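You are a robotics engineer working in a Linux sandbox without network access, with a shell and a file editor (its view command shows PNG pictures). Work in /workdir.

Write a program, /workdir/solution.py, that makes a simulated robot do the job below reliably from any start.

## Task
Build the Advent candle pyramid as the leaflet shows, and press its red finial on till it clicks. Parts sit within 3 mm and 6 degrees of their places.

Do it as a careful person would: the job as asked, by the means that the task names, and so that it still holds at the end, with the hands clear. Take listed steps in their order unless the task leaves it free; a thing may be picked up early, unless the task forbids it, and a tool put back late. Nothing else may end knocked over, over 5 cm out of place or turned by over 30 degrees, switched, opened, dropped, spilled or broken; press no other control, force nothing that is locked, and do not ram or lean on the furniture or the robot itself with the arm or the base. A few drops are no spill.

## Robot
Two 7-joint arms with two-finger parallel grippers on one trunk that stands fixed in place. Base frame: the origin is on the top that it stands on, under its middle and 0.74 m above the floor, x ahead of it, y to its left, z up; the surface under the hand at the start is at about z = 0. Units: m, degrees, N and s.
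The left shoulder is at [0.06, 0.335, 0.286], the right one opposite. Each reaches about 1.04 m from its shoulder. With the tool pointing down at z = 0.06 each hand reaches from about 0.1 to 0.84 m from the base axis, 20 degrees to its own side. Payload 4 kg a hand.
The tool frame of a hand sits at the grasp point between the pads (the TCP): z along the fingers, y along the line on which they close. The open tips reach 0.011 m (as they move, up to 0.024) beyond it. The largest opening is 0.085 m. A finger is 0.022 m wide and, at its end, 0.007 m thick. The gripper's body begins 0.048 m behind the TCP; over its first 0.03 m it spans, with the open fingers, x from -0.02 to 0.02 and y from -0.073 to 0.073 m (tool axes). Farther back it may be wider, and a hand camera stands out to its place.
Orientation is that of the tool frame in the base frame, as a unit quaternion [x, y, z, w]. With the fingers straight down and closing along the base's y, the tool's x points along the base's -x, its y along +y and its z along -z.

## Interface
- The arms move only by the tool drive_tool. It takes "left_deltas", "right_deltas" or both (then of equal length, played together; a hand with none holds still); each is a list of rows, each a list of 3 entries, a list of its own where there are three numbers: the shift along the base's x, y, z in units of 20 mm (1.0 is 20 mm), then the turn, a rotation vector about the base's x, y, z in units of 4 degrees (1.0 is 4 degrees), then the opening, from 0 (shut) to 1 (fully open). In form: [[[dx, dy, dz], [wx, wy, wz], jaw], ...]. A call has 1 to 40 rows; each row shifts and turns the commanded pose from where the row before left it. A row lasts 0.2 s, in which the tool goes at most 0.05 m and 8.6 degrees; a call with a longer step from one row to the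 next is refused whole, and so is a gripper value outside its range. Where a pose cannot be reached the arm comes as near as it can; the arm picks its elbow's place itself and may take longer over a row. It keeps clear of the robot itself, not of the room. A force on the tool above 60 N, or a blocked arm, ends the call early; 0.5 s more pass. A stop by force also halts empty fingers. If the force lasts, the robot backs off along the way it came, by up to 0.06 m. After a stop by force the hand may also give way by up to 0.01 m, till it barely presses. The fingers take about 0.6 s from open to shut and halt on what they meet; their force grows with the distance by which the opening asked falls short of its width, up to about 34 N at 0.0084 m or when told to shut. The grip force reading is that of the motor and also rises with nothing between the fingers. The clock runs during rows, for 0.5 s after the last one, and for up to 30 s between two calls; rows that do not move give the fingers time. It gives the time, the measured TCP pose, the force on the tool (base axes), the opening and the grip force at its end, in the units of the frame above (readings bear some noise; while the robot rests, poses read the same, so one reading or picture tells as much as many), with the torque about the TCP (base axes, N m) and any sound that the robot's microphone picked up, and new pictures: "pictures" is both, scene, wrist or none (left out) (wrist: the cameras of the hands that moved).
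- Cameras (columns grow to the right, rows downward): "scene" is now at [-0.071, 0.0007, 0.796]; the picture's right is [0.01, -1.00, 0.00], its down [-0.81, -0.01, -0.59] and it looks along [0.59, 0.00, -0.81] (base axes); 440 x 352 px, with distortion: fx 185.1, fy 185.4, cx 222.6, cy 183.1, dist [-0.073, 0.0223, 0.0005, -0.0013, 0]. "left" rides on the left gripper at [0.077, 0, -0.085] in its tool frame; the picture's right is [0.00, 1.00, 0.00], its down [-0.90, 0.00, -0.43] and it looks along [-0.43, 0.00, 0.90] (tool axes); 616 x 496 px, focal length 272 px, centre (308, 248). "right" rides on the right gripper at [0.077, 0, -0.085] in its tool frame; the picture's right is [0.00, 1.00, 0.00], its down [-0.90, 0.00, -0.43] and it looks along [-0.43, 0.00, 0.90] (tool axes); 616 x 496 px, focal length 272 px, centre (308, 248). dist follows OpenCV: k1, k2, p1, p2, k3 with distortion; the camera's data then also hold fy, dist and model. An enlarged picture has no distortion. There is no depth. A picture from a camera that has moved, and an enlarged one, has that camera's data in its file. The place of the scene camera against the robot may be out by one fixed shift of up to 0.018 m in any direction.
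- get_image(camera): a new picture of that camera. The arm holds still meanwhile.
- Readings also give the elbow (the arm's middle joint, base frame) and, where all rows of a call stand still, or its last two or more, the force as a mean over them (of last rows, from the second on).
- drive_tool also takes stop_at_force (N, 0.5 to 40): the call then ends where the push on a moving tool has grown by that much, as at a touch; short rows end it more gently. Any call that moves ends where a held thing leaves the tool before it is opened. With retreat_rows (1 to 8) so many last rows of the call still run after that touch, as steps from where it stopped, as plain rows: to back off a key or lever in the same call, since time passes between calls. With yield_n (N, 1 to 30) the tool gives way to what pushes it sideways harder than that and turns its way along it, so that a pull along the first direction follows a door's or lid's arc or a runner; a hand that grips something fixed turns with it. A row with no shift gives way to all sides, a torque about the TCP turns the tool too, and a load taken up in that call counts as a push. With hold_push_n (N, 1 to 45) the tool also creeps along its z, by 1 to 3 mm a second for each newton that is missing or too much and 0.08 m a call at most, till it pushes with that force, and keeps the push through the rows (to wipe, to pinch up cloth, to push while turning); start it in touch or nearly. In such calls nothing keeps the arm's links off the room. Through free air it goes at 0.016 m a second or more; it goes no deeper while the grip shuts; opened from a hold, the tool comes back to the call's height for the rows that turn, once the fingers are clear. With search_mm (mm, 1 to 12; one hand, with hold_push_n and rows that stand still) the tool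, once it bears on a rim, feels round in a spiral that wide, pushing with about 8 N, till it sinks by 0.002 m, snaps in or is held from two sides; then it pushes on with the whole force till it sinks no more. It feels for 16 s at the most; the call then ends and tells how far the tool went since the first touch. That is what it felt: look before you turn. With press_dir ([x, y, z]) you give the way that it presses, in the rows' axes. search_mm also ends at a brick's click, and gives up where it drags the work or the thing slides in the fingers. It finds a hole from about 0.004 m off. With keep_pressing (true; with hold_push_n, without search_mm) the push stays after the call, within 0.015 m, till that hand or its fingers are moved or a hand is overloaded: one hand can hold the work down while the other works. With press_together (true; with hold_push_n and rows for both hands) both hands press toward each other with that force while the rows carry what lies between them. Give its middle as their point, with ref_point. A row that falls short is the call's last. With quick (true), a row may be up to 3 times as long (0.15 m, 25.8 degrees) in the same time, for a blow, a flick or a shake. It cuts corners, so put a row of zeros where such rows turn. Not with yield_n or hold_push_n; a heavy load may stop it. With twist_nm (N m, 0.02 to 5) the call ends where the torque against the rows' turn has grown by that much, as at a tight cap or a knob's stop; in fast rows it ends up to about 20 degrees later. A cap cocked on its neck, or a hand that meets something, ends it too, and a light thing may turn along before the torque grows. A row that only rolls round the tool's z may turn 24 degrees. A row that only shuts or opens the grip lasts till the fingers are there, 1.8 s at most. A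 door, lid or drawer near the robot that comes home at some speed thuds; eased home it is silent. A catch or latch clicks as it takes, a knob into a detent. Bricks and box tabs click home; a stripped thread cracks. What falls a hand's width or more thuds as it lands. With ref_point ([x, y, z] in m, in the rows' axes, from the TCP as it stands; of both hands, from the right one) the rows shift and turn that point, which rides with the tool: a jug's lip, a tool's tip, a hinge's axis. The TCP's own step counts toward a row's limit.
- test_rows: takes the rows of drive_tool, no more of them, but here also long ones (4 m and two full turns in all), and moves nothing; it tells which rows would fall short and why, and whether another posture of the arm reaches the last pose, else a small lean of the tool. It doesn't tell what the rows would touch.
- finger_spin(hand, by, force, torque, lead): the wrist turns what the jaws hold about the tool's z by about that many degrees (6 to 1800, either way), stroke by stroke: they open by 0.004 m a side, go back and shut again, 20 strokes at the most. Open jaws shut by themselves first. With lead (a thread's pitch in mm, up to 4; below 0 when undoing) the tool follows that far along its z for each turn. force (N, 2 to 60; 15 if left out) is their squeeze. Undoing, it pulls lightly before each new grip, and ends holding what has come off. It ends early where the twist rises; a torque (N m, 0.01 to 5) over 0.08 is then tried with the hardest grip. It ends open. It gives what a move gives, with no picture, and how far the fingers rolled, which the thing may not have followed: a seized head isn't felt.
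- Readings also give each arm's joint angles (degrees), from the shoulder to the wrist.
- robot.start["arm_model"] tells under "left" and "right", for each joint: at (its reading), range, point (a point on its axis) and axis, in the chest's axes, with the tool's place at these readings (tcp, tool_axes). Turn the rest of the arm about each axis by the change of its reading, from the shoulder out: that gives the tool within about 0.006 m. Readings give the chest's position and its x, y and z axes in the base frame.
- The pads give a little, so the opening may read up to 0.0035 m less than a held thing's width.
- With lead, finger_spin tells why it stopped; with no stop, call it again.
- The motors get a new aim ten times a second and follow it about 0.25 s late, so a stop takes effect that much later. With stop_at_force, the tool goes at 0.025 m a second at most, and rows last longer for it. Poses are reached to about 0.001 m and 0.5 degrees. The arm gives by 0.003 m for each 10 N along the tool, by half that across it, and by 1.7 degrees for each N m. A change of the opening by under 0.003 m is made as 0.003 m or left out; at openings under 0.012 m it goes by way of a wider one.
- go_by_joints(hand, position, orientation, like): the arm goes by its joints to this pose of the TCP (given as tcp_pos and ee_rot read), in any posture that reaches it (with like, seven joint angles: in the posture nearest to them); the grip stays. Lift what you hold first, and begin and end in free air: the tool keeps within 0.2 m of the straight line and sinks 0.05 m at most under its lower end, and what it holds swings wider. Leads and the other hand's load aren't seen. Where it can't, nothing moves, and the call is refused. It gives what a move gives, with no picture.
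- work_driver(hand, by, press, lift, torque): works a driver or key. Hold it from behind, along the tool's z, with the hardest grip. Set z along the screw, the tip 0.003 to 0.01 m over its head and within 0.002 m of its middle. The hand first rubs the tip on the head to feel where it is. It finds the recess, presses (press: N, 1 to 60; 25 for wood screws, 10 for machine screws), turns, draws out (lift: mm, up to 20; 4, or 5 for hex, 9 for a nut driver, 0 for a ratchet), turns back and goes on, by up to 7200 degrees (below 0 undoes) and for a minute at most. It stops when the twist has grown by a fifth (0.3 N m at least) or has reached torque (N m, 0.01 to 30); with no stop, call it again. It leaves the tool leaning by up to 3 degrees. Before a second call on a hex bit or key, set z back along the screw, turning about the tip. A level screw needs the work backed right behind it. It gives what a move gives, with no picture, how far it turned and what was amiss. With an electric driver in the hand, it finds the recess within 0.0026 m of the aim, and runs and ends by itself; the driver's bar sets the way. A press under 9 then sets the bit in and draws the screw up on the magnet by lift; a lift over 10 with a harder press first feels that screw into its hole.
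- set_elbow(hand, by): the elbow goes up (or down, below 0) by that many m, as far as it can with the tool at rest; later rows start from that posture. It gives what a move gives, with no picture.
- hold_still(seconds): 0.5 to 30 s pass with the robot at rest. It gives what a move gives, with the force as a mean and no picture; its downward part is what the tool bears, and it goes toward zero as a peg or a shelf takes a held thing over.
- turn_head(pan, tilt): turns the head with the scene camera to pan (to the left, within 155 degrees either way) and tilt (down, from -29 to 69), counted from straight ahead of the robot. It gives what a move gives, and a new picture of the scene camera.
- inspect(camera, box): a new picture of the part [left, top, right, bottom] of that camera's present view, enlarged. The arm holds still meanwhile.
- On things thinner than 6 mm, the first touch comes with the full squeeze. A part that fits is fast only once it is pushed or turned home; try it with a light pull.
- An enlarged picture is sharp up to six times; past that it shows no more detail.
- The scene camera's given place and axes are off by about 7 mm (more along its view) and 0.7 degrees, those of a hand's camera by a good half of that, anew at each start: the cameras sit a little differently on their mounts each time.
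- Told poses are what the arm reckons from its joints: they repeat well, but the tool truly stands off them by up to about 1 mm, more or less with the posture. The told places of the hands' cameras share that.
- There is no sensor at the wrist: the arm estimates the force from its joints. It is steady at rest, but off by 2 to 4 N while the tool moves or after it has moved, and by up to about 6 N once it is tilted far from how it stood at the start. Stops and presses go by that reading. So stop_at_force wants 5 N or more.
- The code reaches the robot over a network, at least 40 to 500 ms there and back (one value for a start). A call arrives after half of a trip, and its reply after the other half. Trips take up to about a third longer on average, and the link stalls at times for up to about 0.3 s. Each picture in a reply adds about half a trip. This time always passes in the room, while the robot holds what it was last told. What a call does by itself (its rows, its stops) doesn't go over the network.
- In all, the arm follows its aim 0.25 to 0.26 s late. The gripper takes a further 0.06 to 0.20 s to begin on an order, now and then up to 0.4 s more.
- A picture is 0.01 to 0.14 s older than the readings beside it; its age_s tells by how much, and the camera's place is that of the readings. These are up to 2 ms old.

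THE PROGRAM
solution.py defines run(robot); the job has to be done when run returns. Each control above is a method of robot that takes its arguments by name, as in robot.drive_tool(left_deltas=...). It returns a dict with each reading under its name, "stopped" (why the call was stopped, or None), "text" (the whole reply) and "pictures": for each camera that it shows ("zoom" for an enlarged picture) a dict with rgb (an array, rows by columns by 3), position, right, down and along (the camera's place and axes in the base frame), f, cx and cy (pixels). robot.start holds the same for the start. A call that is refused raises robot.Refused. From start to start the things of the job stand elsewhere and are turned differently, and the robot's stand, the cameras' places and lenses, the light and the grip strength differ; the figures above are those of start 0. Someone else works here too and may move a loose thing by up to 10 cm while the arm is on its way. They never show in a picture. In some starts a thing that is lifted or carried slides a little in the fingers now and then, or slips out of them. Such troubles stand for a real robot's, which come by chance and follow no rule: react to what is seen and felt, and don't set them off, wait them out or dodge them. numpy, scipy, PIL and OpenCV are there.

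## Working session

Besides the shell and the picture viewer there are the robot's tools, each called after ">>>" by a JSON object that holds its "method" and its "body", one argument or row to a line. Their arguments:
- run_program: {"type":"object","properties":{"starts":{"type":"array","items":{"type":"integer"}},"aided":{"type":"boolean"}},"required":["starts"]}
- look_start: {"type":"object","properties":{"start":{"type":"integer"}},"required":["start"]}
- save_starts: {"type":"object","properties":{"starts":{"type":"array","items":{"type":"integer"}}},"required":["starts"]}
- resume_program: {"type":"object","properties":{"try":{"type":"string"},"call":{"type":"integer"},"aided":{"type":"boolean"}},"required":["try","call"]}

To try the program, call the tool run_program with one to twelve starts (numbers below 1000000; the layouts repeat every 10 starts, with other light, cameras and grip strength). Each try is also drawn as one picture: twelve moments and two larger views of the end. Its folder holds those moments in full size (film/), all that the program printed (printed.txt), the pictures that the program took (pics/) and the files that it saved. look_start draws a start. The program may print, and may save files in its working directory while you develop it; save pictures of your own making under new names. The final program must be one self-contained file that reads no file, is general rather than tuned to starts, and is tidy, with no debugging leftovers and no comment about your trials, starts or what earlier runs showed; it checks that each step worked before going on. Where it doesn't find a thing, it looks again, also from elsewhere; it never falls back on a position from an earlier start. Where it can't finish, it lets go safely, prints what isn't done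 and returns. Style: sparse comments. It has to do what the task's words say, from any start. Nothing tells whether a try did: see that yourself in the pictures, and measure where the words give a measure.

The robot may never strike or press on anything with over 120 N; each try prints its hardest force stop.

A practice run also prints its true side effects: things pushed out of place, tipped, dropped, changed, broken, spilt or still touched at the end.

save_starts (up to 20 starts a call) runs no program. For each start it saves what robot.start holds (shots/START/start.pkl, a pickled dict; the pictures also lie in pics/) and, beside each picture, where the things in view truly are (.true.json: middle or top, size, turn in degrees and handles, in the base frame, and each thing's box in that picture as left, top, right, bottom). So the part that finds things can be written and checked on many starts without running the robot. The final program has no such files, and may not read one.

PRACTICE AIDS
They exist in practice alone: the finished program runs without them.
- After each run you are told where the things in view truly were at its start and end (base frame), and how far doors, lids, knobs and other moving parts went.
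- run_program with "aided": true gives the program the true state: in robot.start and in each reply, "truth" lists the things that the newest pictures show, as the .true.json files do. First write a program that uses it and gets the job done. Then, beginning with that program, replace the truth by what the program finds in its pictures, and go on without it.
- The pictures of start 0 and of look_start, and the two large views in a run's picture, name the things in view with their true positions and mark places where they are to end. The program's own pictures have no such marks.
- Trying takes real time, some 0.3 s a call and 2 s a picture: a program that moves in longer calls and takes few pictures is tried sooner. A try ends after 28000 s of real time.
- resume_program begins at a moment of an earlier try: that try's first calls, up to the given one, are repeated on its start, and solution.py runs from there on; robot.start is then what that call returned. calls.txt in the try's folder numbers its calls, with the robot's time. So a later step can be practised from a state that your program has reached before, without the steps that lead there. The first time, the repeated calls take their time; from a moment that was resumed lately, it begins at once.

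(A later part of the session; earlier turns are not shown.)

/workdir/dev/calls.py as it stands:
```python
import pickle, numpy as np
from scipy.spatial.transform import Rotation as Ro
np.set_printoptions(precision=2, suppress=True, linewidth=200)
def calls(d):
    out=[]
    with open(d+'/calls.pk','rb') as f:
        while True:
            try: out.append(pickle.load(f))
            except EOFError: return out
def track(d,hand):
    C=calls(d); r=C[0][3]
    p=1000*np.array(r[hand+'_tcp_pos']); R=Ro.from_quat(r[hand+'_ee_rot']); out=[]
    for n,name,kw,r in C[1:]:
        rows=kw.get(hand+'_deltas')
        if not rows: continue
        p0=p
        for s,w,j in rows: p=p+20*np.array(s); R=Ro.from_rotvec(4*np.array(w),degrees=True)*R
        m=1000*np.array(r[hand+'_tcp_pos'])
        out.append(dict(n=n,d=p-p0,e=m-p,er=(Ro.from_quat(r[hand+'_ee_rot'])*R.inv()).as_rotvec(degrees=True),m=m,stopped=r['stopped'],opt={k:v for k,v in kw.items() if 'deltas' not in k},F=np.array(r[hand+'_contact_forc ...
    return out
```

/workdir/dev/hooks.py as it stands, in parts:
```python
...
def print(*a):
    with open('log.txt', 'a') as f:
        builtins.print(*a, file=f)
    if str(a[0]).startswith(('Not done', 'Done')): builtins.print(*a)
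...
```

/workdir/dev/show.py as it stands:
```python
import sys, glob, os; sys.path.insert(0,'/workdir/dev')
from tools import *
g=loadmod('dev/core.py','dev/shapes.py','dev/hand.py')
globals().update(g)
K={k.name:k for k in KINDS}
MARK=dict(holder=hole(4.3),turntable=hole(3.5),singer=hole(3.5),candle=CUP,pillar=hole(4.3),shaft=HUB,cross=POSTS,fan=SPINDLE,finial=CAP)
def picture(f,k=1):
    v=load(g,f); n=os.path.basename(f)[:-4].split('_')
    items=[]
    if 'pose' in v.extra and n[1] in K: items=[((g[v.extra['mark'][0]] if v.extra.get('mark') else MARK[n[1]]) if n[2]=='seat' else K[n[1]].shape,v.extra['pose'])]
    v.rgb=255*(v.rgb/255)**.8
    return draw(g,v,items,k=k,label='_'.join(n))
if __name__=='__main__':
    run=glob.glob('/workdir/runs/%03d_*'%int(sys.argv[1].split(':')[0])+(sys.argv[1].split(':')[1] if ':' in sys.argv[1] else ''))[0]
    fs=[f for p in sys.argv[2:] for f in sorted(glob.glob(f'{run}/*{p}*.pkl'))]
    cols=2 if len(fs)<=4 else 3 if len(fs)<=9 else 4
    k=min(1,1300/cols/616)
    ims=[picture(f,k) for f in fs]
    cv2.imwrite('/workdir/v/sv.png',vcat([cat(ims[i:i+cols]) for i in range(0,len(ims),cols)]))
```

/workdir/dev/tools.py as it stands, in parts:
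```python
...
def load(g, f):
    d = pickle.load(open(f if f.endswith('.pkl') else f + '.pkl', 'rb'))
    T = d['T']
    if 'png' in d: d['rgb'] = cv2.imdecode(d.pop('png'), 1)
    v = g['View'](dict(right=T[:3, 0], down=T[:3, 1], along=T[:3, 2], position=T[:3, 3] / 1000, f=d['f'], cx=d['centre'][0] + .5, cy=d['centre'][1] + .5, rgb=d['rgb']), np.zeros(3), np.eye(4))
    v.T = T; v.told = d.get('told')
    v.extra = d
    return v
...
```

>>> {"method": "run_program", "body": {
  "starts": [410,411,412]
}}

```text
start 410: the program ran to its end; ended at 786 s after 589 calls; force stops 0; side effects: none; picture: runs/029_start410/film.png
truly, at the start (base frame, m): pyramid base middle [0.544, -0.033, 0.01], turned 76.0 degrees; pyramid turntable middle [0.45, -0.333, 0.026], turned 89.0 degrees; carol singer middle [0.594, -0.389, 0.037], turned 89.0 degrees; carol singer middle [0.595, -0.337, 0.037], turned 89.0 degrees; carol singer middle [0.597, -0.285, 0.037], turned 89.0 degrees; turned pillar middle [0.359, -0.383, 0.076], turned 89.0 degrees; brass candle holder middle [0.539, -0.388, 0.02], turned 89.0 degrees; turned pillar middle [0.36, -0.331, 0.076], turned 89.0 degrees; brass candle holder middle [0.54, -0.336, 0.02], turned 89.0 degrees; turned pillar middle [0.362, -0.279, 0.076], turned 89.0 degrees; brass candle holder middle [0.542, -0.284, 0.02], turned 89.0 degrees; turned pillar middle [0.363, -0.227, 0.076], turned 89.0 degrees; brass candle holder middle [0.543, -0.232, 0.02], turned 89.0 degrees; pyramid shaft middle [0.453, -0.229, 0.085], turned 89.0 degrees; red pyramid candle middle [0.35, 0.21, 0.038], turned 90.0 degrees; red pyramid candle middle [0.405, 0.21, 0.038], turned 90.0 degrees
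truly, at the end (base frame, m): pyramid base middle [0.544, -0.033, 0.01], turned 76.0 degrees; pyramid turntable middle [0.544, -0.034, 0.03], turned 76.0 degrees; carol singer middle [0.522, -0.057, 0.052], turned -43.0 degrees; carol singer middle [0.535, -0.003, 0.052], turned -164.0 degrees; carol singer middle [0.574, -0.041, 0.052], turned 77.0 degrees; turned pillar middle [0.527, -0.099, 0.08], turned 90.0 degrees; brass candle holder middle [0.475, -0.074, 0.024], turned 90.0 degrees; turned pillar middle [0.478, -0.017, 0.08], turned 45.0 degrees; brass candle holder middle [0.502, 0.036, 0.024], turned 90.0 degrees; turned pillar middle [0.56, 0.033, 0.08], turned 46.0 degrees; brass candle holder middle [0.612, 0.008, 0.024], turned 135.0 degrees; pyramid shaft middle [0.544, -0.033, 0.12], turned 91.0 degrees; red pyramid candle middle [0.585, -0.102, 0.058], turned 91.0 degrees; red pyramid candle middle [0.474, -0.074, 0.058], turned 91.0 degrees; red pyramid candle middle [0.502, 0.035, 0.058], turned 91.0 degrees; red pyramid candle middle [0.612, 0.008, 0.058], turned 91.0 degrees
Done: the pyramid stands and its finial has clicked.

start 411: the program ran to its end; ended at 1081 s after 693 calls; force stops 0; side effects: none; picture: runs/029_start411/film.png
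truly, at the start (base frame, m): pyramid base middle [0.556, -0.053, 0.01], turned 96.0 degrees; pyramid turntable middle [0.445, -0.336, 0.026], turned 90.0 degrees; carol singer middle [0.59, -0.388, 0.037], turned 90.0 degrees; carol singer middle [0.59, -0.336, 0.037], turned 90.0 degrees; carol singer middle [0.59, -0.284, 0.037], turned 90.0 degrees; turned pillar middle [0.355, -0.388, 0.076], turned 90.0 degrees; brass candle holder middle [0.535, -0.388, 0.02], turned 90.0 degrees; turned pillar middle [0.355, -0.336, 0.076], turned 90.0 degrees; brass candle holder middle [0.535, -0.336, 0.02], turned 90.0 degrees; turned pillar middle [0.355, -0.284, 0.076], turned 90.0 degrees; brass candle holder middle [0.535, -0.284, 0.02], turned 90.0 degrees; turned pillar middle [0.355, -0.232, 0.076], turned 90.0 degrees; brass candle holder middle [0.535, -0.232, 0.02], turned 90.0 degrees; pyramid shaft middle [0.445, -0.232, 0.085], turned 90.0 degrees; red pyramid candle middle [0.353, 0.199, 0.038], turned 93.0 degrees; red pyramid candle middle [0.408, 0.202, 0.038], turned 93.0 degrees
truly, at the end (base frame, m): pyramid base middle [0.556, -0.053, 0.01], turned 96.0 degrees; pyramid turntable middle [0.557, -0.053, 0.03], turned 96.0 degrees; carol singer middle [0.544, -0.081, 0.052], turned -23.0 degrees; carol singer middle [0.538, -0.027, 0.052], turned -143.0 degrees; carol singer middle [0.588, -0.049, 0.052], turned 96.0 degrees; turned pillar middle [0.564, -0.12, 0.08], turned 152.0 degrees; brass candle holder middle [0.506, -0.115, 0.024], turned 96.0 degrees; turned pillar middle [0.489, -0.06, 0.08], turned 52.0 degrees; brass candle holder middle [0.619, -0.103, 0.024], turned 96.0 degrees; turned pillar middle [0.624, -0.045, 0.08], turned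 51.0 degrees; brass candle holder middle [0.494, -0.003, 0.024], turned 96.0 degrees; turned pillar middle [0.55, 0.015, 0.08], turned 142.0 degrees; brass candle holder middle [0.607, 0.009, 0.024], turned 142.0 degrees; pyramid shaft middle [0.557, -0.053, 0.12], turned 96.0 degrees; red pyramid candle middle [0.619, -0.103, 0.058], turned 99.0 degrees; red pyramid candle middle [0.507, -0.115, 0.058], turned 99.0 degrees
Trouble: the pillar slipped out of the fingers
Trouble: the pillar slipped out of the fingers
Done: the pyramid stands and its finial has clicked.

start 412: the program ran to its end; ended at 806 s after 559 calls; force stops 0; side effects: none; picture: runs/029_start412/film.png
truly, at the start (base frame, m): pyramid base middle [0.55, -0.014, 0.01], turned 83.0 degrees; pyramid turntable middle [0.464, -0.332, 0.026], turned 91.0 degrees; carol singer middle [0.609, -0.382, 0.037], turned 91.0 degrees; carol singer middle [0.609, -0.33, 0.037], turned 91.0 degrees; carol singer middle [0.608, -0.278, 0.037], turned 91.0 degrees; turned pillar middle [0.374, -0.385, 0.076], turned 91.0 degrees; brass candle holder middle [0.554, -0.383, 0.02], turned 91.0 degrees; turned pillar middle [0.374, -0.333, 0.076], turned 91.0 degrees; brass candle holder middle [0.554, -0.331, 0.02], turned 91.0 degrees; turned pillar middle [0.373, -0.281, 0.076], turned 91.0 degrees; brass candle holder middle [0.553, -0.279, 0.02], turned 91.0 degrees; turned pillar middle [0.372, -0.229, 0.076], turned 91.0 degrees; brass candle holder middle [0.552, -0.227, 0.02], turned 91.0 degrees; pyramid shaft middle [0.462, -0.228, 0.085], turned 91.0 degrees; red pyramid candle middle [0.35, 0.21, 0.038], turned 90.0 degrees; red pyramid candle middle [0.405, 0.21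, 0.038], turned 90.0 degrees
truly, at the end (base frame, m): pyramid base middle [0.55, -0.014, 0.01], turned 83.0 degrees; pyramid turntable middle [0.55, -0.014, 0.03], turned 83.0 degrees; carol singer middle [0.531, -0.039, 0.052], turned -35.0 degrees; carol singer middle [0.538, 0.015, 0.052], turned -157.0 degrees; carol singer middle [0.582, -0.017, 0.052], turned 83.0 degrees; turned pillar middle [0.541, -0.081, 0.08], turned 84.0 degrees; turned pillar middle [0.482, -0.005, 0.08], turned 128.0 degrees; brass candle holder middle [0.501, 0.049, 0.024], turned 84.0 degrees; turned pillar middle [0.559, 0.054, 0.08], turned 129.0 degrees; brass candle holder middle [0.613, 0.035, 0.024], turned 128.0 degrees; pyramid shaft middle [0.55, -0.014, 0.12], turned 85.0 degrees; red pyramid candle middle [0.599, -0.077, 0.058], turned 83.0 degrees; red pyramid candle middle [0.487, -0.064, 0.058], turned 83.0 degrees; red pyramid candle middle [0.501, 0.049, 0.058], turned 83.0 degrees; red pyramid candle middle [0.613, 0.035, 0.058], turned 83.0 degrees; pyramid cross piece middle [0.55, -0.015, 0.145], turned 173.0 degrees
Done: the pyramid stands and its finial has clicked.
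```

```bash
cd /workdir && cp solution.py dev/clean_v3c.py
ls runs/029_start411 runs/029_start411/film
```

```text
runs/029_start411:
calls.txt
film
film.png
pics
printed.txt
solution.py

runs/029_start411/film:
00_0s.png
01_44s.png
02_72s.png
03_134s.png
04_192s.png
05_267s.png
06_340s.png
07_468s.png
08_647s.png
09_857s.png
10_951s.png
11_1081s.png
```

View /workdir/runs/029_start411/film.png

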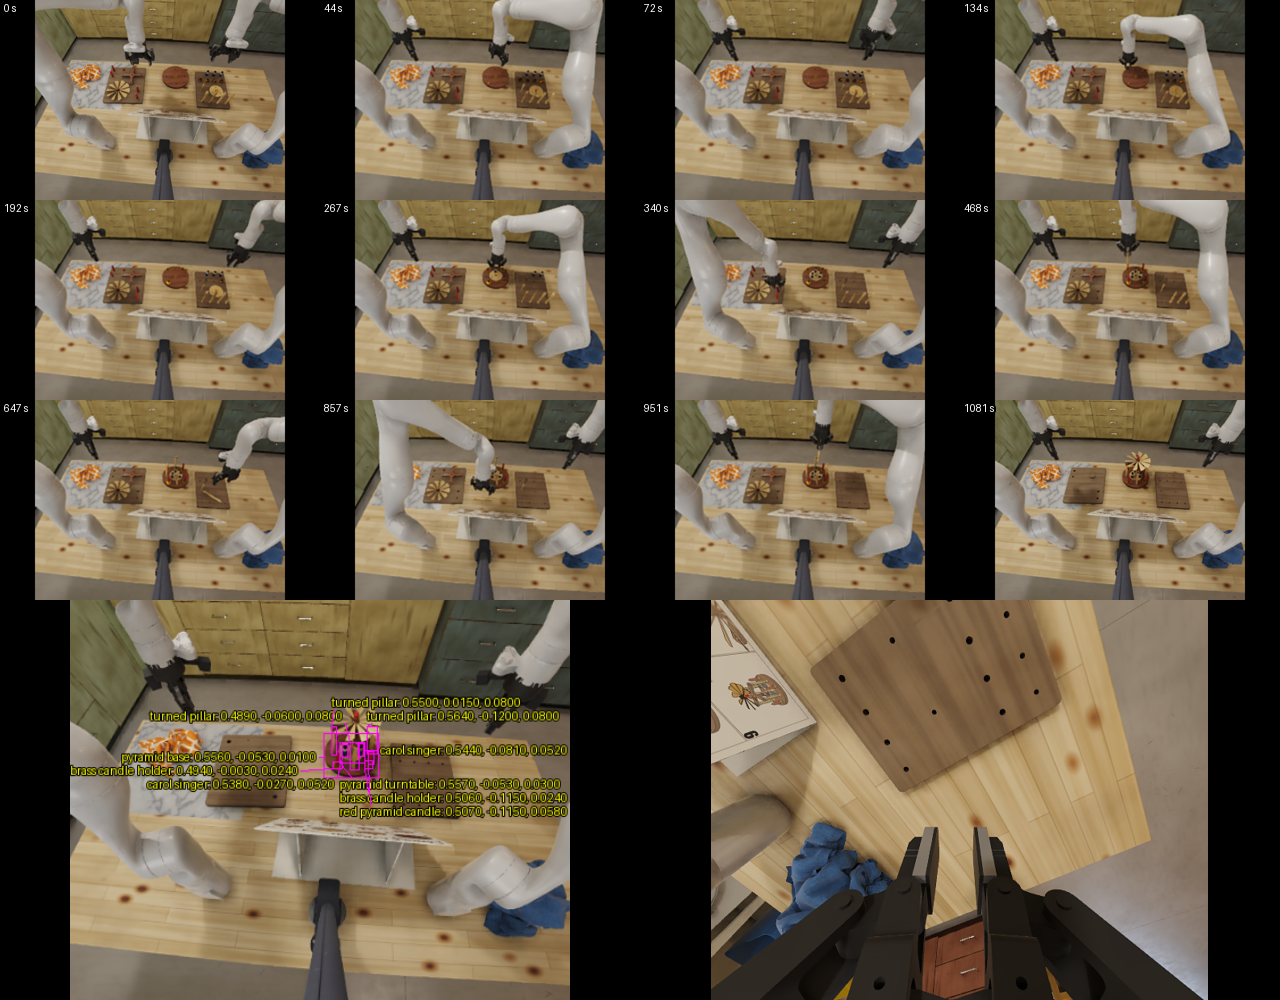

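```bash
cd /workdir && grep -n "" runs/028_start2/log.txt | sed -n '/turntable call 161/,/singer call/p' | cut -c1-190 | head -90
```

```text
72:turntable call 161
73: seek [ 467.23 -285.26] 59s 470,-307,28:0.32 470,-307,27:0.32 470,-307,29:0.30 473,-314,17:0.17 475,-149,29:0.06 532,-97,18:0.04 475,-147,23:0.04 376,-278,11:0.04
74: examine turntable [ 471.76 -303.46   41.89] tilt 16.3 axis [0.11 0.26 0.96] low 15.6 [0.21 1.   0.39 1.   0.39 1.   0.22 1.   0.21 1.   0.21 1.  ]
75: clear grips 34
76: chose z 17 play 13 drawback 4 room 13.1
77: closed yaw -123 lean 3 gap 17.8 [0.2 0.1 1.7] off [ 0.09 -0.   -0.12]
78:   [179 test_rows] every row is in reach
79:  test lean 14 yaw -187 every row is in reach
80: chose z 14 play 13 drawback 0 room 30.0
81: seat yaw -187 [550.36 -13.79  20.  ] moved [-0.37 -0.21 -0.  ] score 0.94 share 1.00
82: grip [-3.8   0.1  40.23] moved [-0.   -0.06  0.  ] [ 0.94  0.   -4.  ] score 0.65 share 0.71 gap 17.8 | slid [-0.61  0.    1.06] [ 0.91  1.   -3.9 ] 0.65 vs 0.65 share 0
83: insert gate 11 [ 0.3  -0.17 13.69] -> [ 0.2  -0.27 -0.11] [-2.1  0.6  4. ] False
84: measure turntable [550.09 -13.64  19.94] moved [-0.27  0.15 -0.06] yaw -67.9 score 0.78 share 0.91
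85: check turntable off [-0.65 -0.06 -0.  ] error -58.7 orbit 0
86: chose z 14 play 13 drawback 0 room 30.0
87: closed yaw -173 lean 0 gap 16.3 [0.1 0.  0.7] off [ 0.01 -0.1   0.04]
88: measure turntable [549.88 -13.59  20.07] moved [-0.21  0.05  0.07] yaw -119.2 score 0.70 share 0.84
89: check turntable off [-0.86 -0.01 -0.  ] error -7.4 orbit 0
90: chose z 14 play 13 drawback 0 room 30.0
91: closed yaw -179 lean 0 gap 16.6 [-0.6  1.  -0.2] off [ 0.02 -0.25  0.04]
92: measure turntable [550.13 -14.34  19.96] moved [ 0.25 -0.75 -0.04] yaw -119.6 score 0.78 share 0.90
93: check turntable off [-0.61 -0.76 -0.  ] error -7.0 orbit 0
94: chose z 14 play 13 drawback 0 room 30.0
95: closed yaw -180 lean 0 gap 16.6 [-0.3  2.8  1.8] off [-0.13  0.1   0.34]
96: measure turntable [549.5  -14.74  19.96] moved [-0.63 -0.39 -0.03] yaw -120.8 score 0.77 share 0.90
97: check turntable off [-1.24 -1.16 -0.  ] error -5.8 orbit 0
98: chose z 14 play 13 drawback 0 room 30.0
99: closed yaw -181 lean 0 gap 16.6 [0.5 1.1 1.7] off [-0.4  -0.   -0.06]
100: measure turntable [549.67 -14.57  20.06] moved [0.17 0.16 0.06] yaw -120.6 score 0.80 share 0.90
101: check turntable off [-1.07 -0.99 -0.  ] error -6.0 orbit 0
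102: chose z 14 play 13 drawback 0 room 30.0
103: closed yaw -181 lean 0 gap 16.6 [0.4 1.3 0.9] off [ 0.43 -0.07  0.44]
104: measure turntable [550.23 -14.43  19.94] moved [ 0.56  0.14 -0.06] yaw -120.7 score 0.78 share 0.88
105: check turntable off [-0.51 -0.85 -0.  ] error -5.9 orbit 0
106: chose z 14 play 13 drawback 0 room 30.0
107: closed yaw -181 lean 0 gap 16.6 [0.2 2.  1.2] off [-0.03 -0.21 -0.46]
108: measure turntable [549.51 -14.4   20.1 ] moved [-0.72  0.03  0.11] yaw -120.0 score 0.79 share 0.89
109: check turntable off [-1.23 -0.82 -0.  ] error -6.6 orbit 0
110: chose z 14 play 13 drawback 0 room 30.0
111: closed yaw -180 lean 0 gap 16.3 [1.7 1.4 0.7] off [-0.21 -0.04  0.14]
112: measure turntable [549.94 -14.89  20.04] moved [ 0.43 -0.48  0.04] yaw -118.9 score 0.77 share 0.91
113: check turntable off [-0.8  -1.31 -0.  ] error -7.7 orbit 0
114: chose z 14 play 13 drawback 0 room 30.0
115: closed yaw -179 lean 0 gap 16.6 [-0.4  1.4  2.5] off [ 0.36  0.35 -0.36]
116: measure turntable [549.49 -15.1   20.03] moved [-0.45 -0.21  0.03] yaw -120.0 score 0.77 share 0.91
117: check turntable off [-1.25 -1.52 -0.  ] error -6.6 orbit 0
118: chose z 14 play 13 drawback 0 room 30.0
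119: closed yaw -180 lean 0 gap 16.6 [0.3 2.4 1.2] off [-0.19  0.16  0.34]
120: measure turntable [549.48 -14.91  19.96] moved [-0.    0.19 -0.04] yaw -119.4 score 0.78 share 0.90
121: check turntable off [-1.26 -1.33 -0.  ] error -7.2 orbit 0
122: chose z 14 play 13 drawback 0 room 30.0
123: closed yaw -179 lean 0 gap 16.6 [1.  1.9 1. ] off [0.52 0.27 0.34]
124:Trouble: the turntable does not face the right way
125:base right [550.74 -13.58  20.  ] yaw -6.6 score 0.72
126:tray [ 488.97 -305.35   16.  ] yaw 1.0 score 0.56 (149.5, 109.5)
127:tray [469.92 309.42  16.  ] yaw -0.1 score 0.80 (154, 134.5)
128:found 20 fan 0.79 can 0.75 can 0.71 can 0.69 can 0.68 sin 0.64 sin 0.64 cro 0.60 pil 0.59 sin 0.59 fin 0.57 pil 0.57 pil 0.55 pil 0.50 sha 0.47 | false pil 0.24 fin 0.23 fin 0.23
129:turntable call 331
130: measure turntable [549.36 -15.29  19.99] moved [ 0.06 -0.6  -0.01] yaw -120.4 score 0.71 share 0.83
131: check turntable off [-1.18 -1.94 -0.  ] error -5.9 orbit 0
132: chose z 14 play 13 drawback 0 room 30.0
133: closed yaw 180 lean 0 gap 16.6 [ 0.  -0.9  0.6] off [-0.46  0.29  0.24]
134: measure turntable [549.42 -15.18  20.04] moved [0.05 0.11 0.04] yaw -119.3 score 0.78 share 0.88
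135: check turntable off [-1.13 -1.83 -0.  ] error -6.9 orbit 0
136: chose z 14 play 13 drawback 0 room 30.0
137: closed yaw 181 lean 0 gap 16.6 [ 0.8 -0.4  1.6] off [-0.02  0.38 -0.16]
138: measure turntable [548.85 -15.59  20.03] moved [-0.57 -0.4   0.03] yaw -120.7 score 0.77 share 0.88
139: check turntable off [-1.7  -2.24 -0.  ] error -5.5 orbit 0
140: chose z 14 play 13 drawback 0 room 30.0
141: closed yaw 179 lean 0 gap 16.6 [ 1.7 -0.3  1.1] off [-0.15  0.39  0.24]
142: measure turntable [549.02 -15.17  20.1 ] moved [0.17 0.42 0.1 ] yaw -120.3 score 0.77 share 0.85
143: check turntable off [-1.53 -1.82 -0.  ] error -5.9 orbit 0
144: chose z 14 play 13 drawback 0 room 30.0
145: closed yaw 180 lean 0 gap 16.6 [-0.7 -2.9  1.5] off [0.18 0.37 0.44]
146: measure turntable [548.46 -14.81  20.03] moved [-0.56  0.36  0.03] yaw -120.7 score 0.77 share 0.88
147: check turntable off [-2.09 -1.46 -0.  ] error -5.5 orbit 0
148: chose z 14 play 13 drawback 0 room 30.0
149: closed yaw 179 lean 0 gap 16.6 [-0.3 -0.8  0.7] off [-0.06  0.01  0.44]
150: measure turntable [549.95 -14.73  20.05] moved [1.49 0.08 0.06] yaw -120.2 score 0.78 share 0.86
151: check turntable off [-0.6  -1.38 -0.  ] error -6.0 orbit 0
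152: chose z 14 play 13 drawback 0 room 30.0
153: closed yaw 180 lean 0 gap 16.6 [ 0.5 -1.5  1.7] off [-0.35  0.03 -0.36]
154: measure turntable [549.75 -14.65  20.01] moved [-0.19  0.08  0.01] yaw -120.3 score 0.79 share 0.88
155: check turntable off [-0.79 -1.29 -0.  ] error -5.9 orbit 0
156: chose z 14 play 13 drawback 0 room 30.0
157: closed yaw 180 lean 0 gap 16.6 [-0.4 -2.1  0.7] off [-0.25  0.15  0.04]
158: measure turntable [549.82 -14.28  20.09] moved [0.06 0.36 0.09] yaw -119.8 score 0.77 share 0.84
159: check turntable off [-0.73 -0.93 -0.  ] error -6.4 orbit 0
160: chose z 14 play 13 drawback 0 room 30.0
161: closed yaw 180 lean 0 gap 16.3 [ 0.1 -2.   1.2] off [-0.32 -0.22  0.04]
```

```bash
cd /workdir && cat dev/j.py; python3 - <<'E'
import pickle, numpy as np
from scipy.spatial.transform import Rotation as R
np.set_printoptions(precision=2,suppress=True,linewidth=200)
f=open('runs/028_start2/calls.pk','rb')
while True:
    try: n,name,kw,r=pickle.load(f)
    except EOFError: break
    if 196<=n<=216 and name=='drive_tool':
        rows=kw.get('right_deltas')
        if not rows: continue
        M=R.from_quat(r['right_ee_rot']).as_matrix()@np.diag([-1,1,-1])
        print(n,len(rows),np.sum([x[0] for x in rows],0)*20,np.sum([x[1] for x in rows],0)*4,'jaw %.2f'%rows[-1][2],np.array(r['right_tcp_pos'])*1000,'yaw %.1f'%np.degrees(np.arctan2(M[1,0],M[0,0])),r['right_finger_gap'],r['right_torque'],r['right_grip_force'])
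E
```

```text
import sys; sys.path.insert(0,'/workdir/dev')
from calls import *
d,hand,a,b=sys.argv[1],sys.argv[2],int(sys.argv[3]),int(sys.argv[4])
np.set_printoptions(precision=0)
for n,name,kw,r in calls('runs/'+d):
    if a<=n<=b and (hand+'_deltas' in kw or kw.get('hand')==hand):
        if name=='test_rows': print(n,'test',r['text'][:200]); continue
        R=Ro.from_quat(r[hand+'_ee_rot']).as_matrix()
        j=[k for k in r if 'joint' in k and hand in k][0]
        print(n,name[:5],1000*np.array(r[hand+'_tcp_pos']),'z',R[:,2]*100,'x',R[:,0]*100,np.array(r[j]),'F',np.array(r[hand+'_contact_force']))
196 1 [2.27 2.52 2.3 ] [0. 0. 0.] jaw 0.36 [552.5 -11.8  72.5] yaw -173.2 0.0296 [-0.21, -0.32, 0.38] 0.1
197 1 [-2.41 -2.18 -2.38] [0. 0. 0.] jaw 0.36 [549.8 -14.   69.8] yaw -173.2 0.0296 [-0.36, -0.22, 0.38] 0.1
198 1 [2.5  2.54 2.53] [0. 0. 0.] jaw 0.36 [553.  -11.3  73. ] yaw -173.2 0.0296 [-0.32, -0.26, 0.19] 0.1
199 1 [-2.58 -2.37 -2.55] [0. 0. 0.] jaw 0.36 [550.9 -13.3  70.3] yaw -173.2 0.0296 [-0.42, -0.24, 0.26] 0.1
200 1 [2.12 2.3  2.35] [0. 0. 0.] jaw 0.36 [551.7 -11.   72.2] yaw -173.2 0.0296 [-0.51, 0.11, 0.35] 0.1
201 1 [-2.14 -2.47 -2.28] [0. 0. 0.] jaw 0.36 [549.8 -13.6  70.2] yaw -173.2 0.0296 [-0.41, 0.18, 0.35] 0.0
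202 4 [  0.   0. -12.] [0. 0. 0.] jaw 0.36 [549.9 -13.7  58.3] yaw -173.2 0.0296 [-0.21, -0.01, 0.24] 0.1
203 3 [0 0 0] [0 0 0] jaw 0.00 [550.1 -13.7  58.2] yaw -173.2 0.0163 [-0.29, -0.02, 0.23] 27.5
204 8 [ 0.13 -0.02  0.  ] [ -0.     0.   -58.73] jaw 0.00 [550.  -13.6  58.3] yaw 128.4 0.0163 [-0.2, -0.12, 0.04] 27.7
205 3 [0 0 0] [0 0 0] jaw 0.36 [550.  -13.6  58.3] yaw 128.3 0.0307 [-0.12, -0.19, 0.03] 0.2
206 4 [ 0.  0. 45.] [0. 0. 0.] jaw 0.36 [549.9 -13.7 103.7] yaw 128.3 0.0307 [-0.13, -0.09, -0.08] 0.1
208 9 [-0.14  0.06 -0.25] [ 0.   -0.   52.42] jaw 0.36 [550.  -13.1 102.6] yaw -179.2 0.0307 [-0.05, -0.15, 0.24] 0.0
209 3 [ -0.05  -0.15 -32.79] [ 0.  0. -0.] jaw 0.36 [550.5 -13.6  70.8] yaw -179.2 0.0307 [-0.18, -0.24, 0.08] 0.1
210 1 [2.14 2.42 2.14] [0. 0. 0.] jaw 0.36 [552.5 -11.1  73. ] yaw -179.2 0.0307 [-0.43, -0.34, 0.1] 0.0
211 1 [-2.48 -2.42 -2.56] [0. 0. 0.] jaw 0.36 [549.5 -13.9  69.6] yaw -179.2 0.0307 [-0.23, 0.04, 0.15] 0.0
212 1 [2.53 2.52 2.6 ] [0. 0. 0.] jaw 0.36 [552.6 -10.8  72.6] yaw -179.2 0.0307 [-0.38, -0.11, 0.1] 0.3
213 1 [-2.51 -2.52 -2.41] [0. 0. 0.] jaw 0.36 [549.5 -13.9  69.6] yaw -179.2 0.0307 [-0.25, 0.22, 0.16] 0.0
214 1 [2.53 2.52 2.59] [0. 0. 0.] jaw 0.36 [552.6 -10.9  72.9] yaw -179.2 0.0307 [-0.3, -0.43, 0.02] 0.0
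215 1 [-2.51 -2.48 -2.51] [0. 0. 0.] jaw 0.36 [549.8 -13.8  70.3] yaw -179.2 0.0307 [-0.41, -0.16, 0.09] 0.1
216 4 [  0.   0. -12.] [0. 0. 0.] jaw 0.36 [549.7 -13.7  57.7] yaw -179.2 0.0307 [-0.26, -0.26, 0.12] 0.1
```

```bash
cd /workdir && for r in 020 021 022 023 024 025 026 028; do python3 dev/story.py $r '*' 260 2>/dev/null | awk -v r=$r '/^==/{h=$2} /grips0|way to/{c[h]++; if(c[h]<=2) print h, $0}'; done; grep -c "^DROP" runs/02[0-8]*/log.txt | awk -F: '{s+=$2} END{print "drops", s}'
```

```text
023_start6 DROP candle [490 32 168] @can369 S ex[485 -8.01 26] t90 low19 0.61 grips0 closed(0,14) i OK
026_start3 DROP holder [487 -188 187] @hol145 S ex[501 -186 16] t48 low0.7 0.33 grips4 t- t- t- t- !the right hand has no way to the holder
026_start3 @hol163 ex[501 -186 16] t48 low0.7 0.32 grips4 t- t- t- t- !the right hand has no way to the holder
026_start7 @sin642 S ex[449 -26 38] t93 low29 0.30 grips0 drag ex[456 -20 41] t93 low31 0.28 grips0 drag ex[473 5.18 55] t0.4 low24 0.47 grips0 drag ex[436 -14 35] t112 low20 0.32 grips0 !the right hand has no way to the singer
026_start7 @sin686 ex[435 -15 34] t112 low20 0.29 grips0 !the right hand has no way to the singer
028_start0 @sin639 S ex[481 -36 35] t111 low21 0.28 grips0 drag ex[481 -41 34] t112 low20 0.23 grips0 drag ex[482 -49 35] t111 low21 0.25 grips0 !the right hand has no way to the singer
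028_start0 @sin673 ex[482 -49 35] t111 low21 0.21 grips0 !the right hand has no way to the singer
028_start9 @sin510 S ex[496 3.56 55] t0.5 low25 0.48 grips0 drag ex[469 -9.86 40] t92 low30 0.34 grips0 drag ex[501 4.95 55] t0.7 low24 0.48 grips0 drag ex[479 -15 40] t93 low30 0.32 grips0 drag ex[502 4.37 55] t0.6 low24 0.45 grips0 drag ex[482 -24 40] t91 low30 0.33 gr
028_start9 @sin605 ex[508 6.35 54] t0.6 low23 0.28 grips0 !the left hand has no way to the singer
drops 63
```

```bash
cd /workdir && python3 dev/story.py 026 '*' 330 | awk '/^==/{n=0} {n++; if(n<=12) print}' | cut -c1-330
```

```text
== 026_start0
DROP holder [529 -339 75] @hol131 S ex[538 -380 36] t0.7 low16 0.36 grips38 closed(1,20) i OK
SLID
DROP singer [586 -289 96] [214 drive_tool] heard: thud @sin228 S X0.04 X0.03 X0.04 S X0.04 X0.14 X0.03 S X0.06 X0.03 ex[575 -40 56] t0.5 low26 0.34 X0.04 S X0.04 X0.05 X0.02 X0.03 S X0.10 X0.03 X0.03 S X0.11 X0.10 X0.11 X0.08 X0.10 S X0.06 X0.03 X0.03 X0.04 S X0.08 X0.07 X0.11 X0.08
Not done, as the fallen singer is nowhere to be seen. Still to be set: singer, singer, candle, candle, candle, candle, pillar, pillar, pillar, pillar, shaft, cross, fan, finial
== 026_start3
DROP holder [487 -188 187] @hol145 S ex[501 -186 16] t48 low0.7 0.33 grips4 t- t- t- t- !the right hand has no way to the holder
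@hol163 ex[501 -186 16] t48 low0.7 0.32 grips4 t- t- t- t- !the right hand has no way to the holder
@hol177 ex[501 -186 16] t48 low0.8 0.32 grips4 t- t- t- t- !the right hand has no way to the holder
@hol191 ex[501 -186 15] t48 low0.0 0.38 grips3 t- t- t- !the right hand has no way to the holder
@hol204 ex[501 -186 15] t47 low0.0 0.38 grips3 t- t- t- !the right hand has no way to the holder
@hol217 ex[501 -186 15] t48 low0.1 0.35 grips3 t- t- t- !the right hand has no way to the holder
@hol230 ex[501 -186 17] t48 low1.5 0.32 grips4 t- t- t- t- !the right hand has no way to the holder
@hol244 ex[501 -186 15] t48 low0.2 0.38 grips4 t- t- t- t- !the right hand has no way to the holder
@hol258 ex[501 -186 15] t47 low0.2 0.31 grips4 t- t- t- t- !the right hand has no way to the holder
@hol272 ex[501 -186 16] t48 low0.7 0.36 grips4 t- t- t- t- !the right hand has no way to the holder
@hol286 ex[501 -186 15] t48 low-0.0 0.39 grips3 t- t- t- !the right hand has no way to the holder
== 026_start4
DROP holder [545 -103 98] @hol107 S ex[547 -110 40] t0.7 low19 0.42 grips40 closed(1,20) i OK
DROP singer [594 -360 92] @sin261 S ex[594 -343 25] t93 low16 0.40 grips88 closed(0,20) offer0.66 closed(47,18) i OK
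DROP candle [576 199 133] @can425 S ex[577 229 43] t179 low6.3 0.57 grips206 closed(0,14) offer0.75 closed(90,13) i OK
DROP pillar [388 -246 202] @pil567 S ex[412 -170 15] t99 low-1.3 0.54 grips44 closed(0,15) offer0.60 closed(49,15) i OK
== 026_start6
DROP holder [541 -183 126] @hol83 S ex[550 -216 36] t0.5 low16 0.42 grips26 closed(1,20) i OK
DROP singer [591 -237 105] @sin226 S ex[604 -235 24] t93 low15 0.36 grips72 closed(0,19) offer0.65 closed(46,17) i OK
DROP candle [490 32 168] @can387 S ex[482 -4.83 34] t110 low19 0.70 grips50 closed(0,14) offer0.79 closed(55,14) i OK
DROP pillar [501 -151 238] @pil517 S ex[523 -135 27] t90 low19 0.59 grips40 closed(0,15) offer0.46 closed(45,15) i OK
== 026_start7
DROP holder [468 -151 137] @hol133 S ex[461 -189 15] t48 low-0.4 0.34 grips1 closed(40,28) lay ex[343 99 12] t106 low0.6 0.31 grips49 closed(0,8.0) offer0.60 closed(52,20) i OK
DROP singer [582 -305 95] @sin279 S ex[578 -283 25] t93 low15 0.32 grips77 closed(0,20) offer0.66 closed(46,17) i OK
SLID
DROP candle [509 324 114] lead-3.2 closed(0,17) @can456 S ex[510 323 43] t179 low6.2 0.61 grips38 closed(0,14) i OK
DROP pillar [494 -108 290]
A singer has been knocked out of its seat.
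@sin642 S ex[449 -26 38] t93 low29 0.30 grips0 drag ex[456 -20 41] t93 low31 0.28 grips0 drag ex[473 5.18 55] t0.4 low24 0.47 grips0 drag ex[436 -14 35] t112 low20 0.32 grips0 !the right hand has no way to the singer
@sin686 ex[435 -15 34] t112 low20 0.29 grips0 !the right hand has no way to the singer
@sin696 ex[436 -15 35] t112 low21 0.28 grips0 !the right hand has no way to the singer
@sin706 ex[435 -15 35] t112 low21 0.27 grips0 !the right hand has no way to the singer
@sin716 ex[436 -15 35] t112 low21 0.27 grips0 !the right hand has no way to the singer
== 026_start8
!the right camera's views of the base do not agree
stock20 @hol61 closed(0,20) i OK
DROP holder [536 -284 101] @hol125 S X0.11 ex[546 -304 30] t51 low14 0.35 grips12 closed(0,27) lay X0.02 S X0.10 X0.07 X0.11 X0.04 X0.10 X0.09 S X0.07 X0.06 X0.09 X0.10 X0.07 S X0.03 X0.04 X0.05 X0.05 S X0.08 X0.06 X0.06 X0.06 X0.05 S X0.04 X0.05 X0.05 X0.03 X0.03 S X0.13 X0.12 X0.10 S X0.06 X0.06 X0.06 X0.06 S X0.12 X0.12 X0.03
Not done, as the fallen holder is nowhere to be seen. Still to be set: holder, holder, turntable, singer, singer, singer, candle, candle, candle, candle, pillar, pillar, pillar, pillar, shaft, cross, 
```

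```bash
cd /workdir && for d in 026_start7 028_start0 028_start9; do ls runs/$d/*singer_examine0.pkl | head -1; done; cat dev/showf.py
```

```text
runs/026_start7/289_singer_examine0.pkl
runs/028_start0/649_singer_examine0.pkl
runs/028_start9/520_singer_examine0.pkl
import sys; sys.path.insert(0,'/workdir/dev')
from show import *
fs=[f for p in sys.argv[1:] for f in sorted(glob.glob('/workdir/runs/'+p+'*.pkl'))]
cols=2 if len(fs)<=2 else 3 if len(fs)<=12 else 4
k=min(1,1300/cols/616)
ims=[picture(f,k) for f in fs]
cv2.imwrite('/workdir/v/sv.png',vcat([cat(ims[i:i+cols]) for i in range(0,len(ims),cols)]))
```

```bash
cd /workdir && ls runs/026_start7/*singer_examine0.pkl | sed -n 2p; python3 dev/showf.py $(ls runs/026_start7/*singer_examine0.pkl | sed -n 2p | sed 's/runs\///; s/0.pkl//') 028_start0/649_singer_examine 028_start9/520_singer_examine
```

```text
runs/026_start7/652_singer_examine0.pkl
```

View /workdir/v/sv.png

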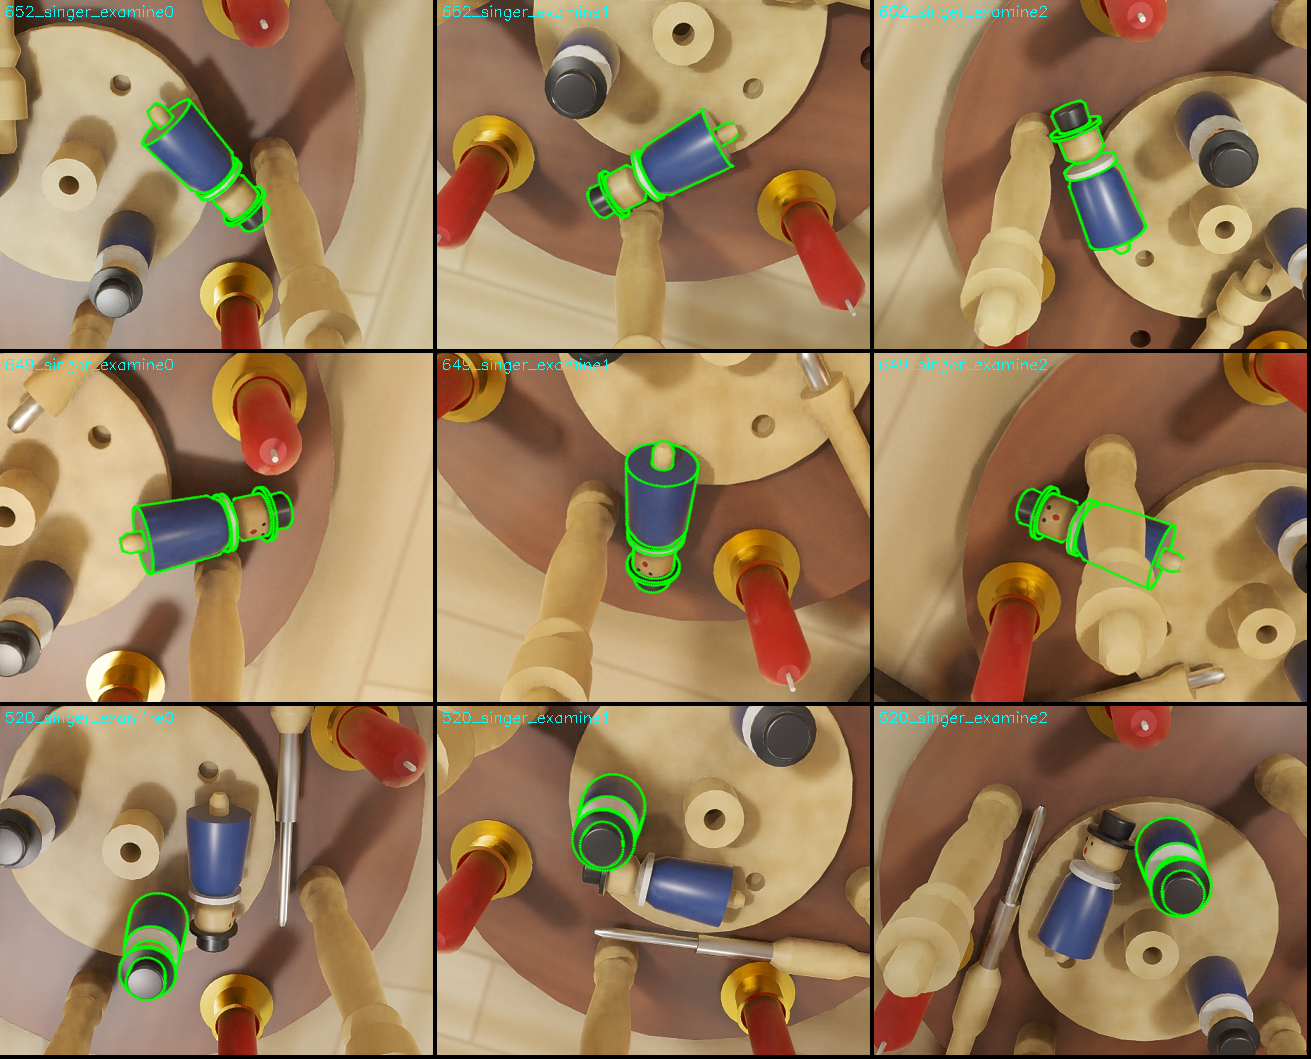

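```bash
cd /workdir && grep -n "" runs/028_start9/log.txt | sed -n '/DROP shaft/,/drag/p' | cut -c1-200 | head -50; diff <(grep -v '#D$' runs/028_start9/solution.py | sed -n '/def find_turn/,/def check_grip/p') <(grep -v '#D$' dev/job.py | sed -n '/def find_turn/,/def check_grip/p')
```

```text
235:DROP shaft row 2 [ 465.6 -163.8  207.1]
236:   [469 drive_tool] the held thing left the tool
237:Trouble: the shaft slipped out of the fingers
238:base right [507.54 -26.33  20.  ] yaw -8.8 score 0.60
239: turn -0.4 moved [ 0.52  0.56 -0.02] by 119.7 score 0.53
240: measure holder [572.51  20.13  19.99] moved [-0.05 -0.12 -0.01] yaw 51.3 score 0.62 share 0.64
241: measure holder [461.03  38.41  19.99] moved [ 0.03  0.2  -0.01] yaw 6.3 score 0.61 share 0.65
242: measure holder [554.52 -90.97  19.99] moved [-0.46  0.02 -0.01] yaw 6.3 score 0.59 share 0.58
243: measure holder [442.09 -73.12  19.99] moved [-1.07  0.31 -0.01] yaw 6.3 score 0.61 share 0.62
244: measure singer [539.38 -31.33  31.  ] moved [-0.33  0.08  0.  ] yaw -9.1 score 0.24 share 0.39
245: measure singer [539.6  -31.15  30.99] moved [-0.12  0.25 -0.01] yaw -9.1 score 0.69 share 0.82
246: measure singer [496.3    3.91  30.99] moved [-0.79  0.73 -0.01] yaw 110.0 score 0.64 share 0.74
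247: measure singer [488.49 -45.    31.  ] moved [-0.15  5.82  0.  ] yaw -130.5 score 0.02 share 0.13
248: measure singer [484.75 -53.82  31.  ] moved [-3.89 -3.    0.  ] yaw -130.5 score 0.01 share 0.09
249: measure singer [490.69 -49.49  31.  ] moved [ 2.06  1.33 -0.  ] yaw -130.5 score 0.13 share 0.19
250:A singer has been knocked out of its seat.
251: measure candle [442.69 -73.24  23.93] moved [-0.32  0.1   0.  ] yaw 6.3 score 0.72 share 0.86
252: measure candle [554.76 -90.59  23.94] moved [-0.01  0.33  0.  ] yaw 6.3 score 0.74 share 0.84
253: measure candle [461.14  38.27  23.92] moved [ 0.28  0.02 -0.01] yaw 6.3 score 0.72 share 0.86
254: measure candle [572.8   20.06  23.93] moved [-0.02 -0.3  -0.01] yaw 6.3 score 0.74 share 0.83
255: measure pillar [518.43  40.84  20.04] moved [-0.29  0.15  0.03] yaw -38.7 score 0.66 share 0.79
256: measure pillar [574.44 -37.31  20.03] moved [-0.37  0.08  0.03] yaw -38.7 score 0.55 share 0.77
257: measure pillar [440.71 -15.62  20.03] moved [-0.2   0.44  0.02] yaw -38.7 score 0.60 share 0.79
258: measure pillar [499.62 -94.84  20.01] moved [ 2.68 -1.03  0.  ] yaw 6.3 score 0.36 share 0.17
259:singer call 510
260: seek [488.63 -50.82] 45s 478,-17,38:0.33 478,-17,38:0.32 480,-37,34:0.13 463,-39,-6:0.11 521,9,14:0.10 530,-35,10:0.08 550,-40,4:0.08 549,-40,2:0.08
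261: examine singer [496.29   3.56  55.57] tilt 0.5 axis [0.   0.01 1.  ] low 25.1 [0.31 1.   0.05 1.   0.48 1.   0.32 1.   0.06 1.   0.48 1.  ]
262: clear grips 0
263: chose z 0 play 6 drawback -20 room 2.7
264: drag [-17.32  10.     0.  ] touch [ 1.29  0.52 -1.59]
```

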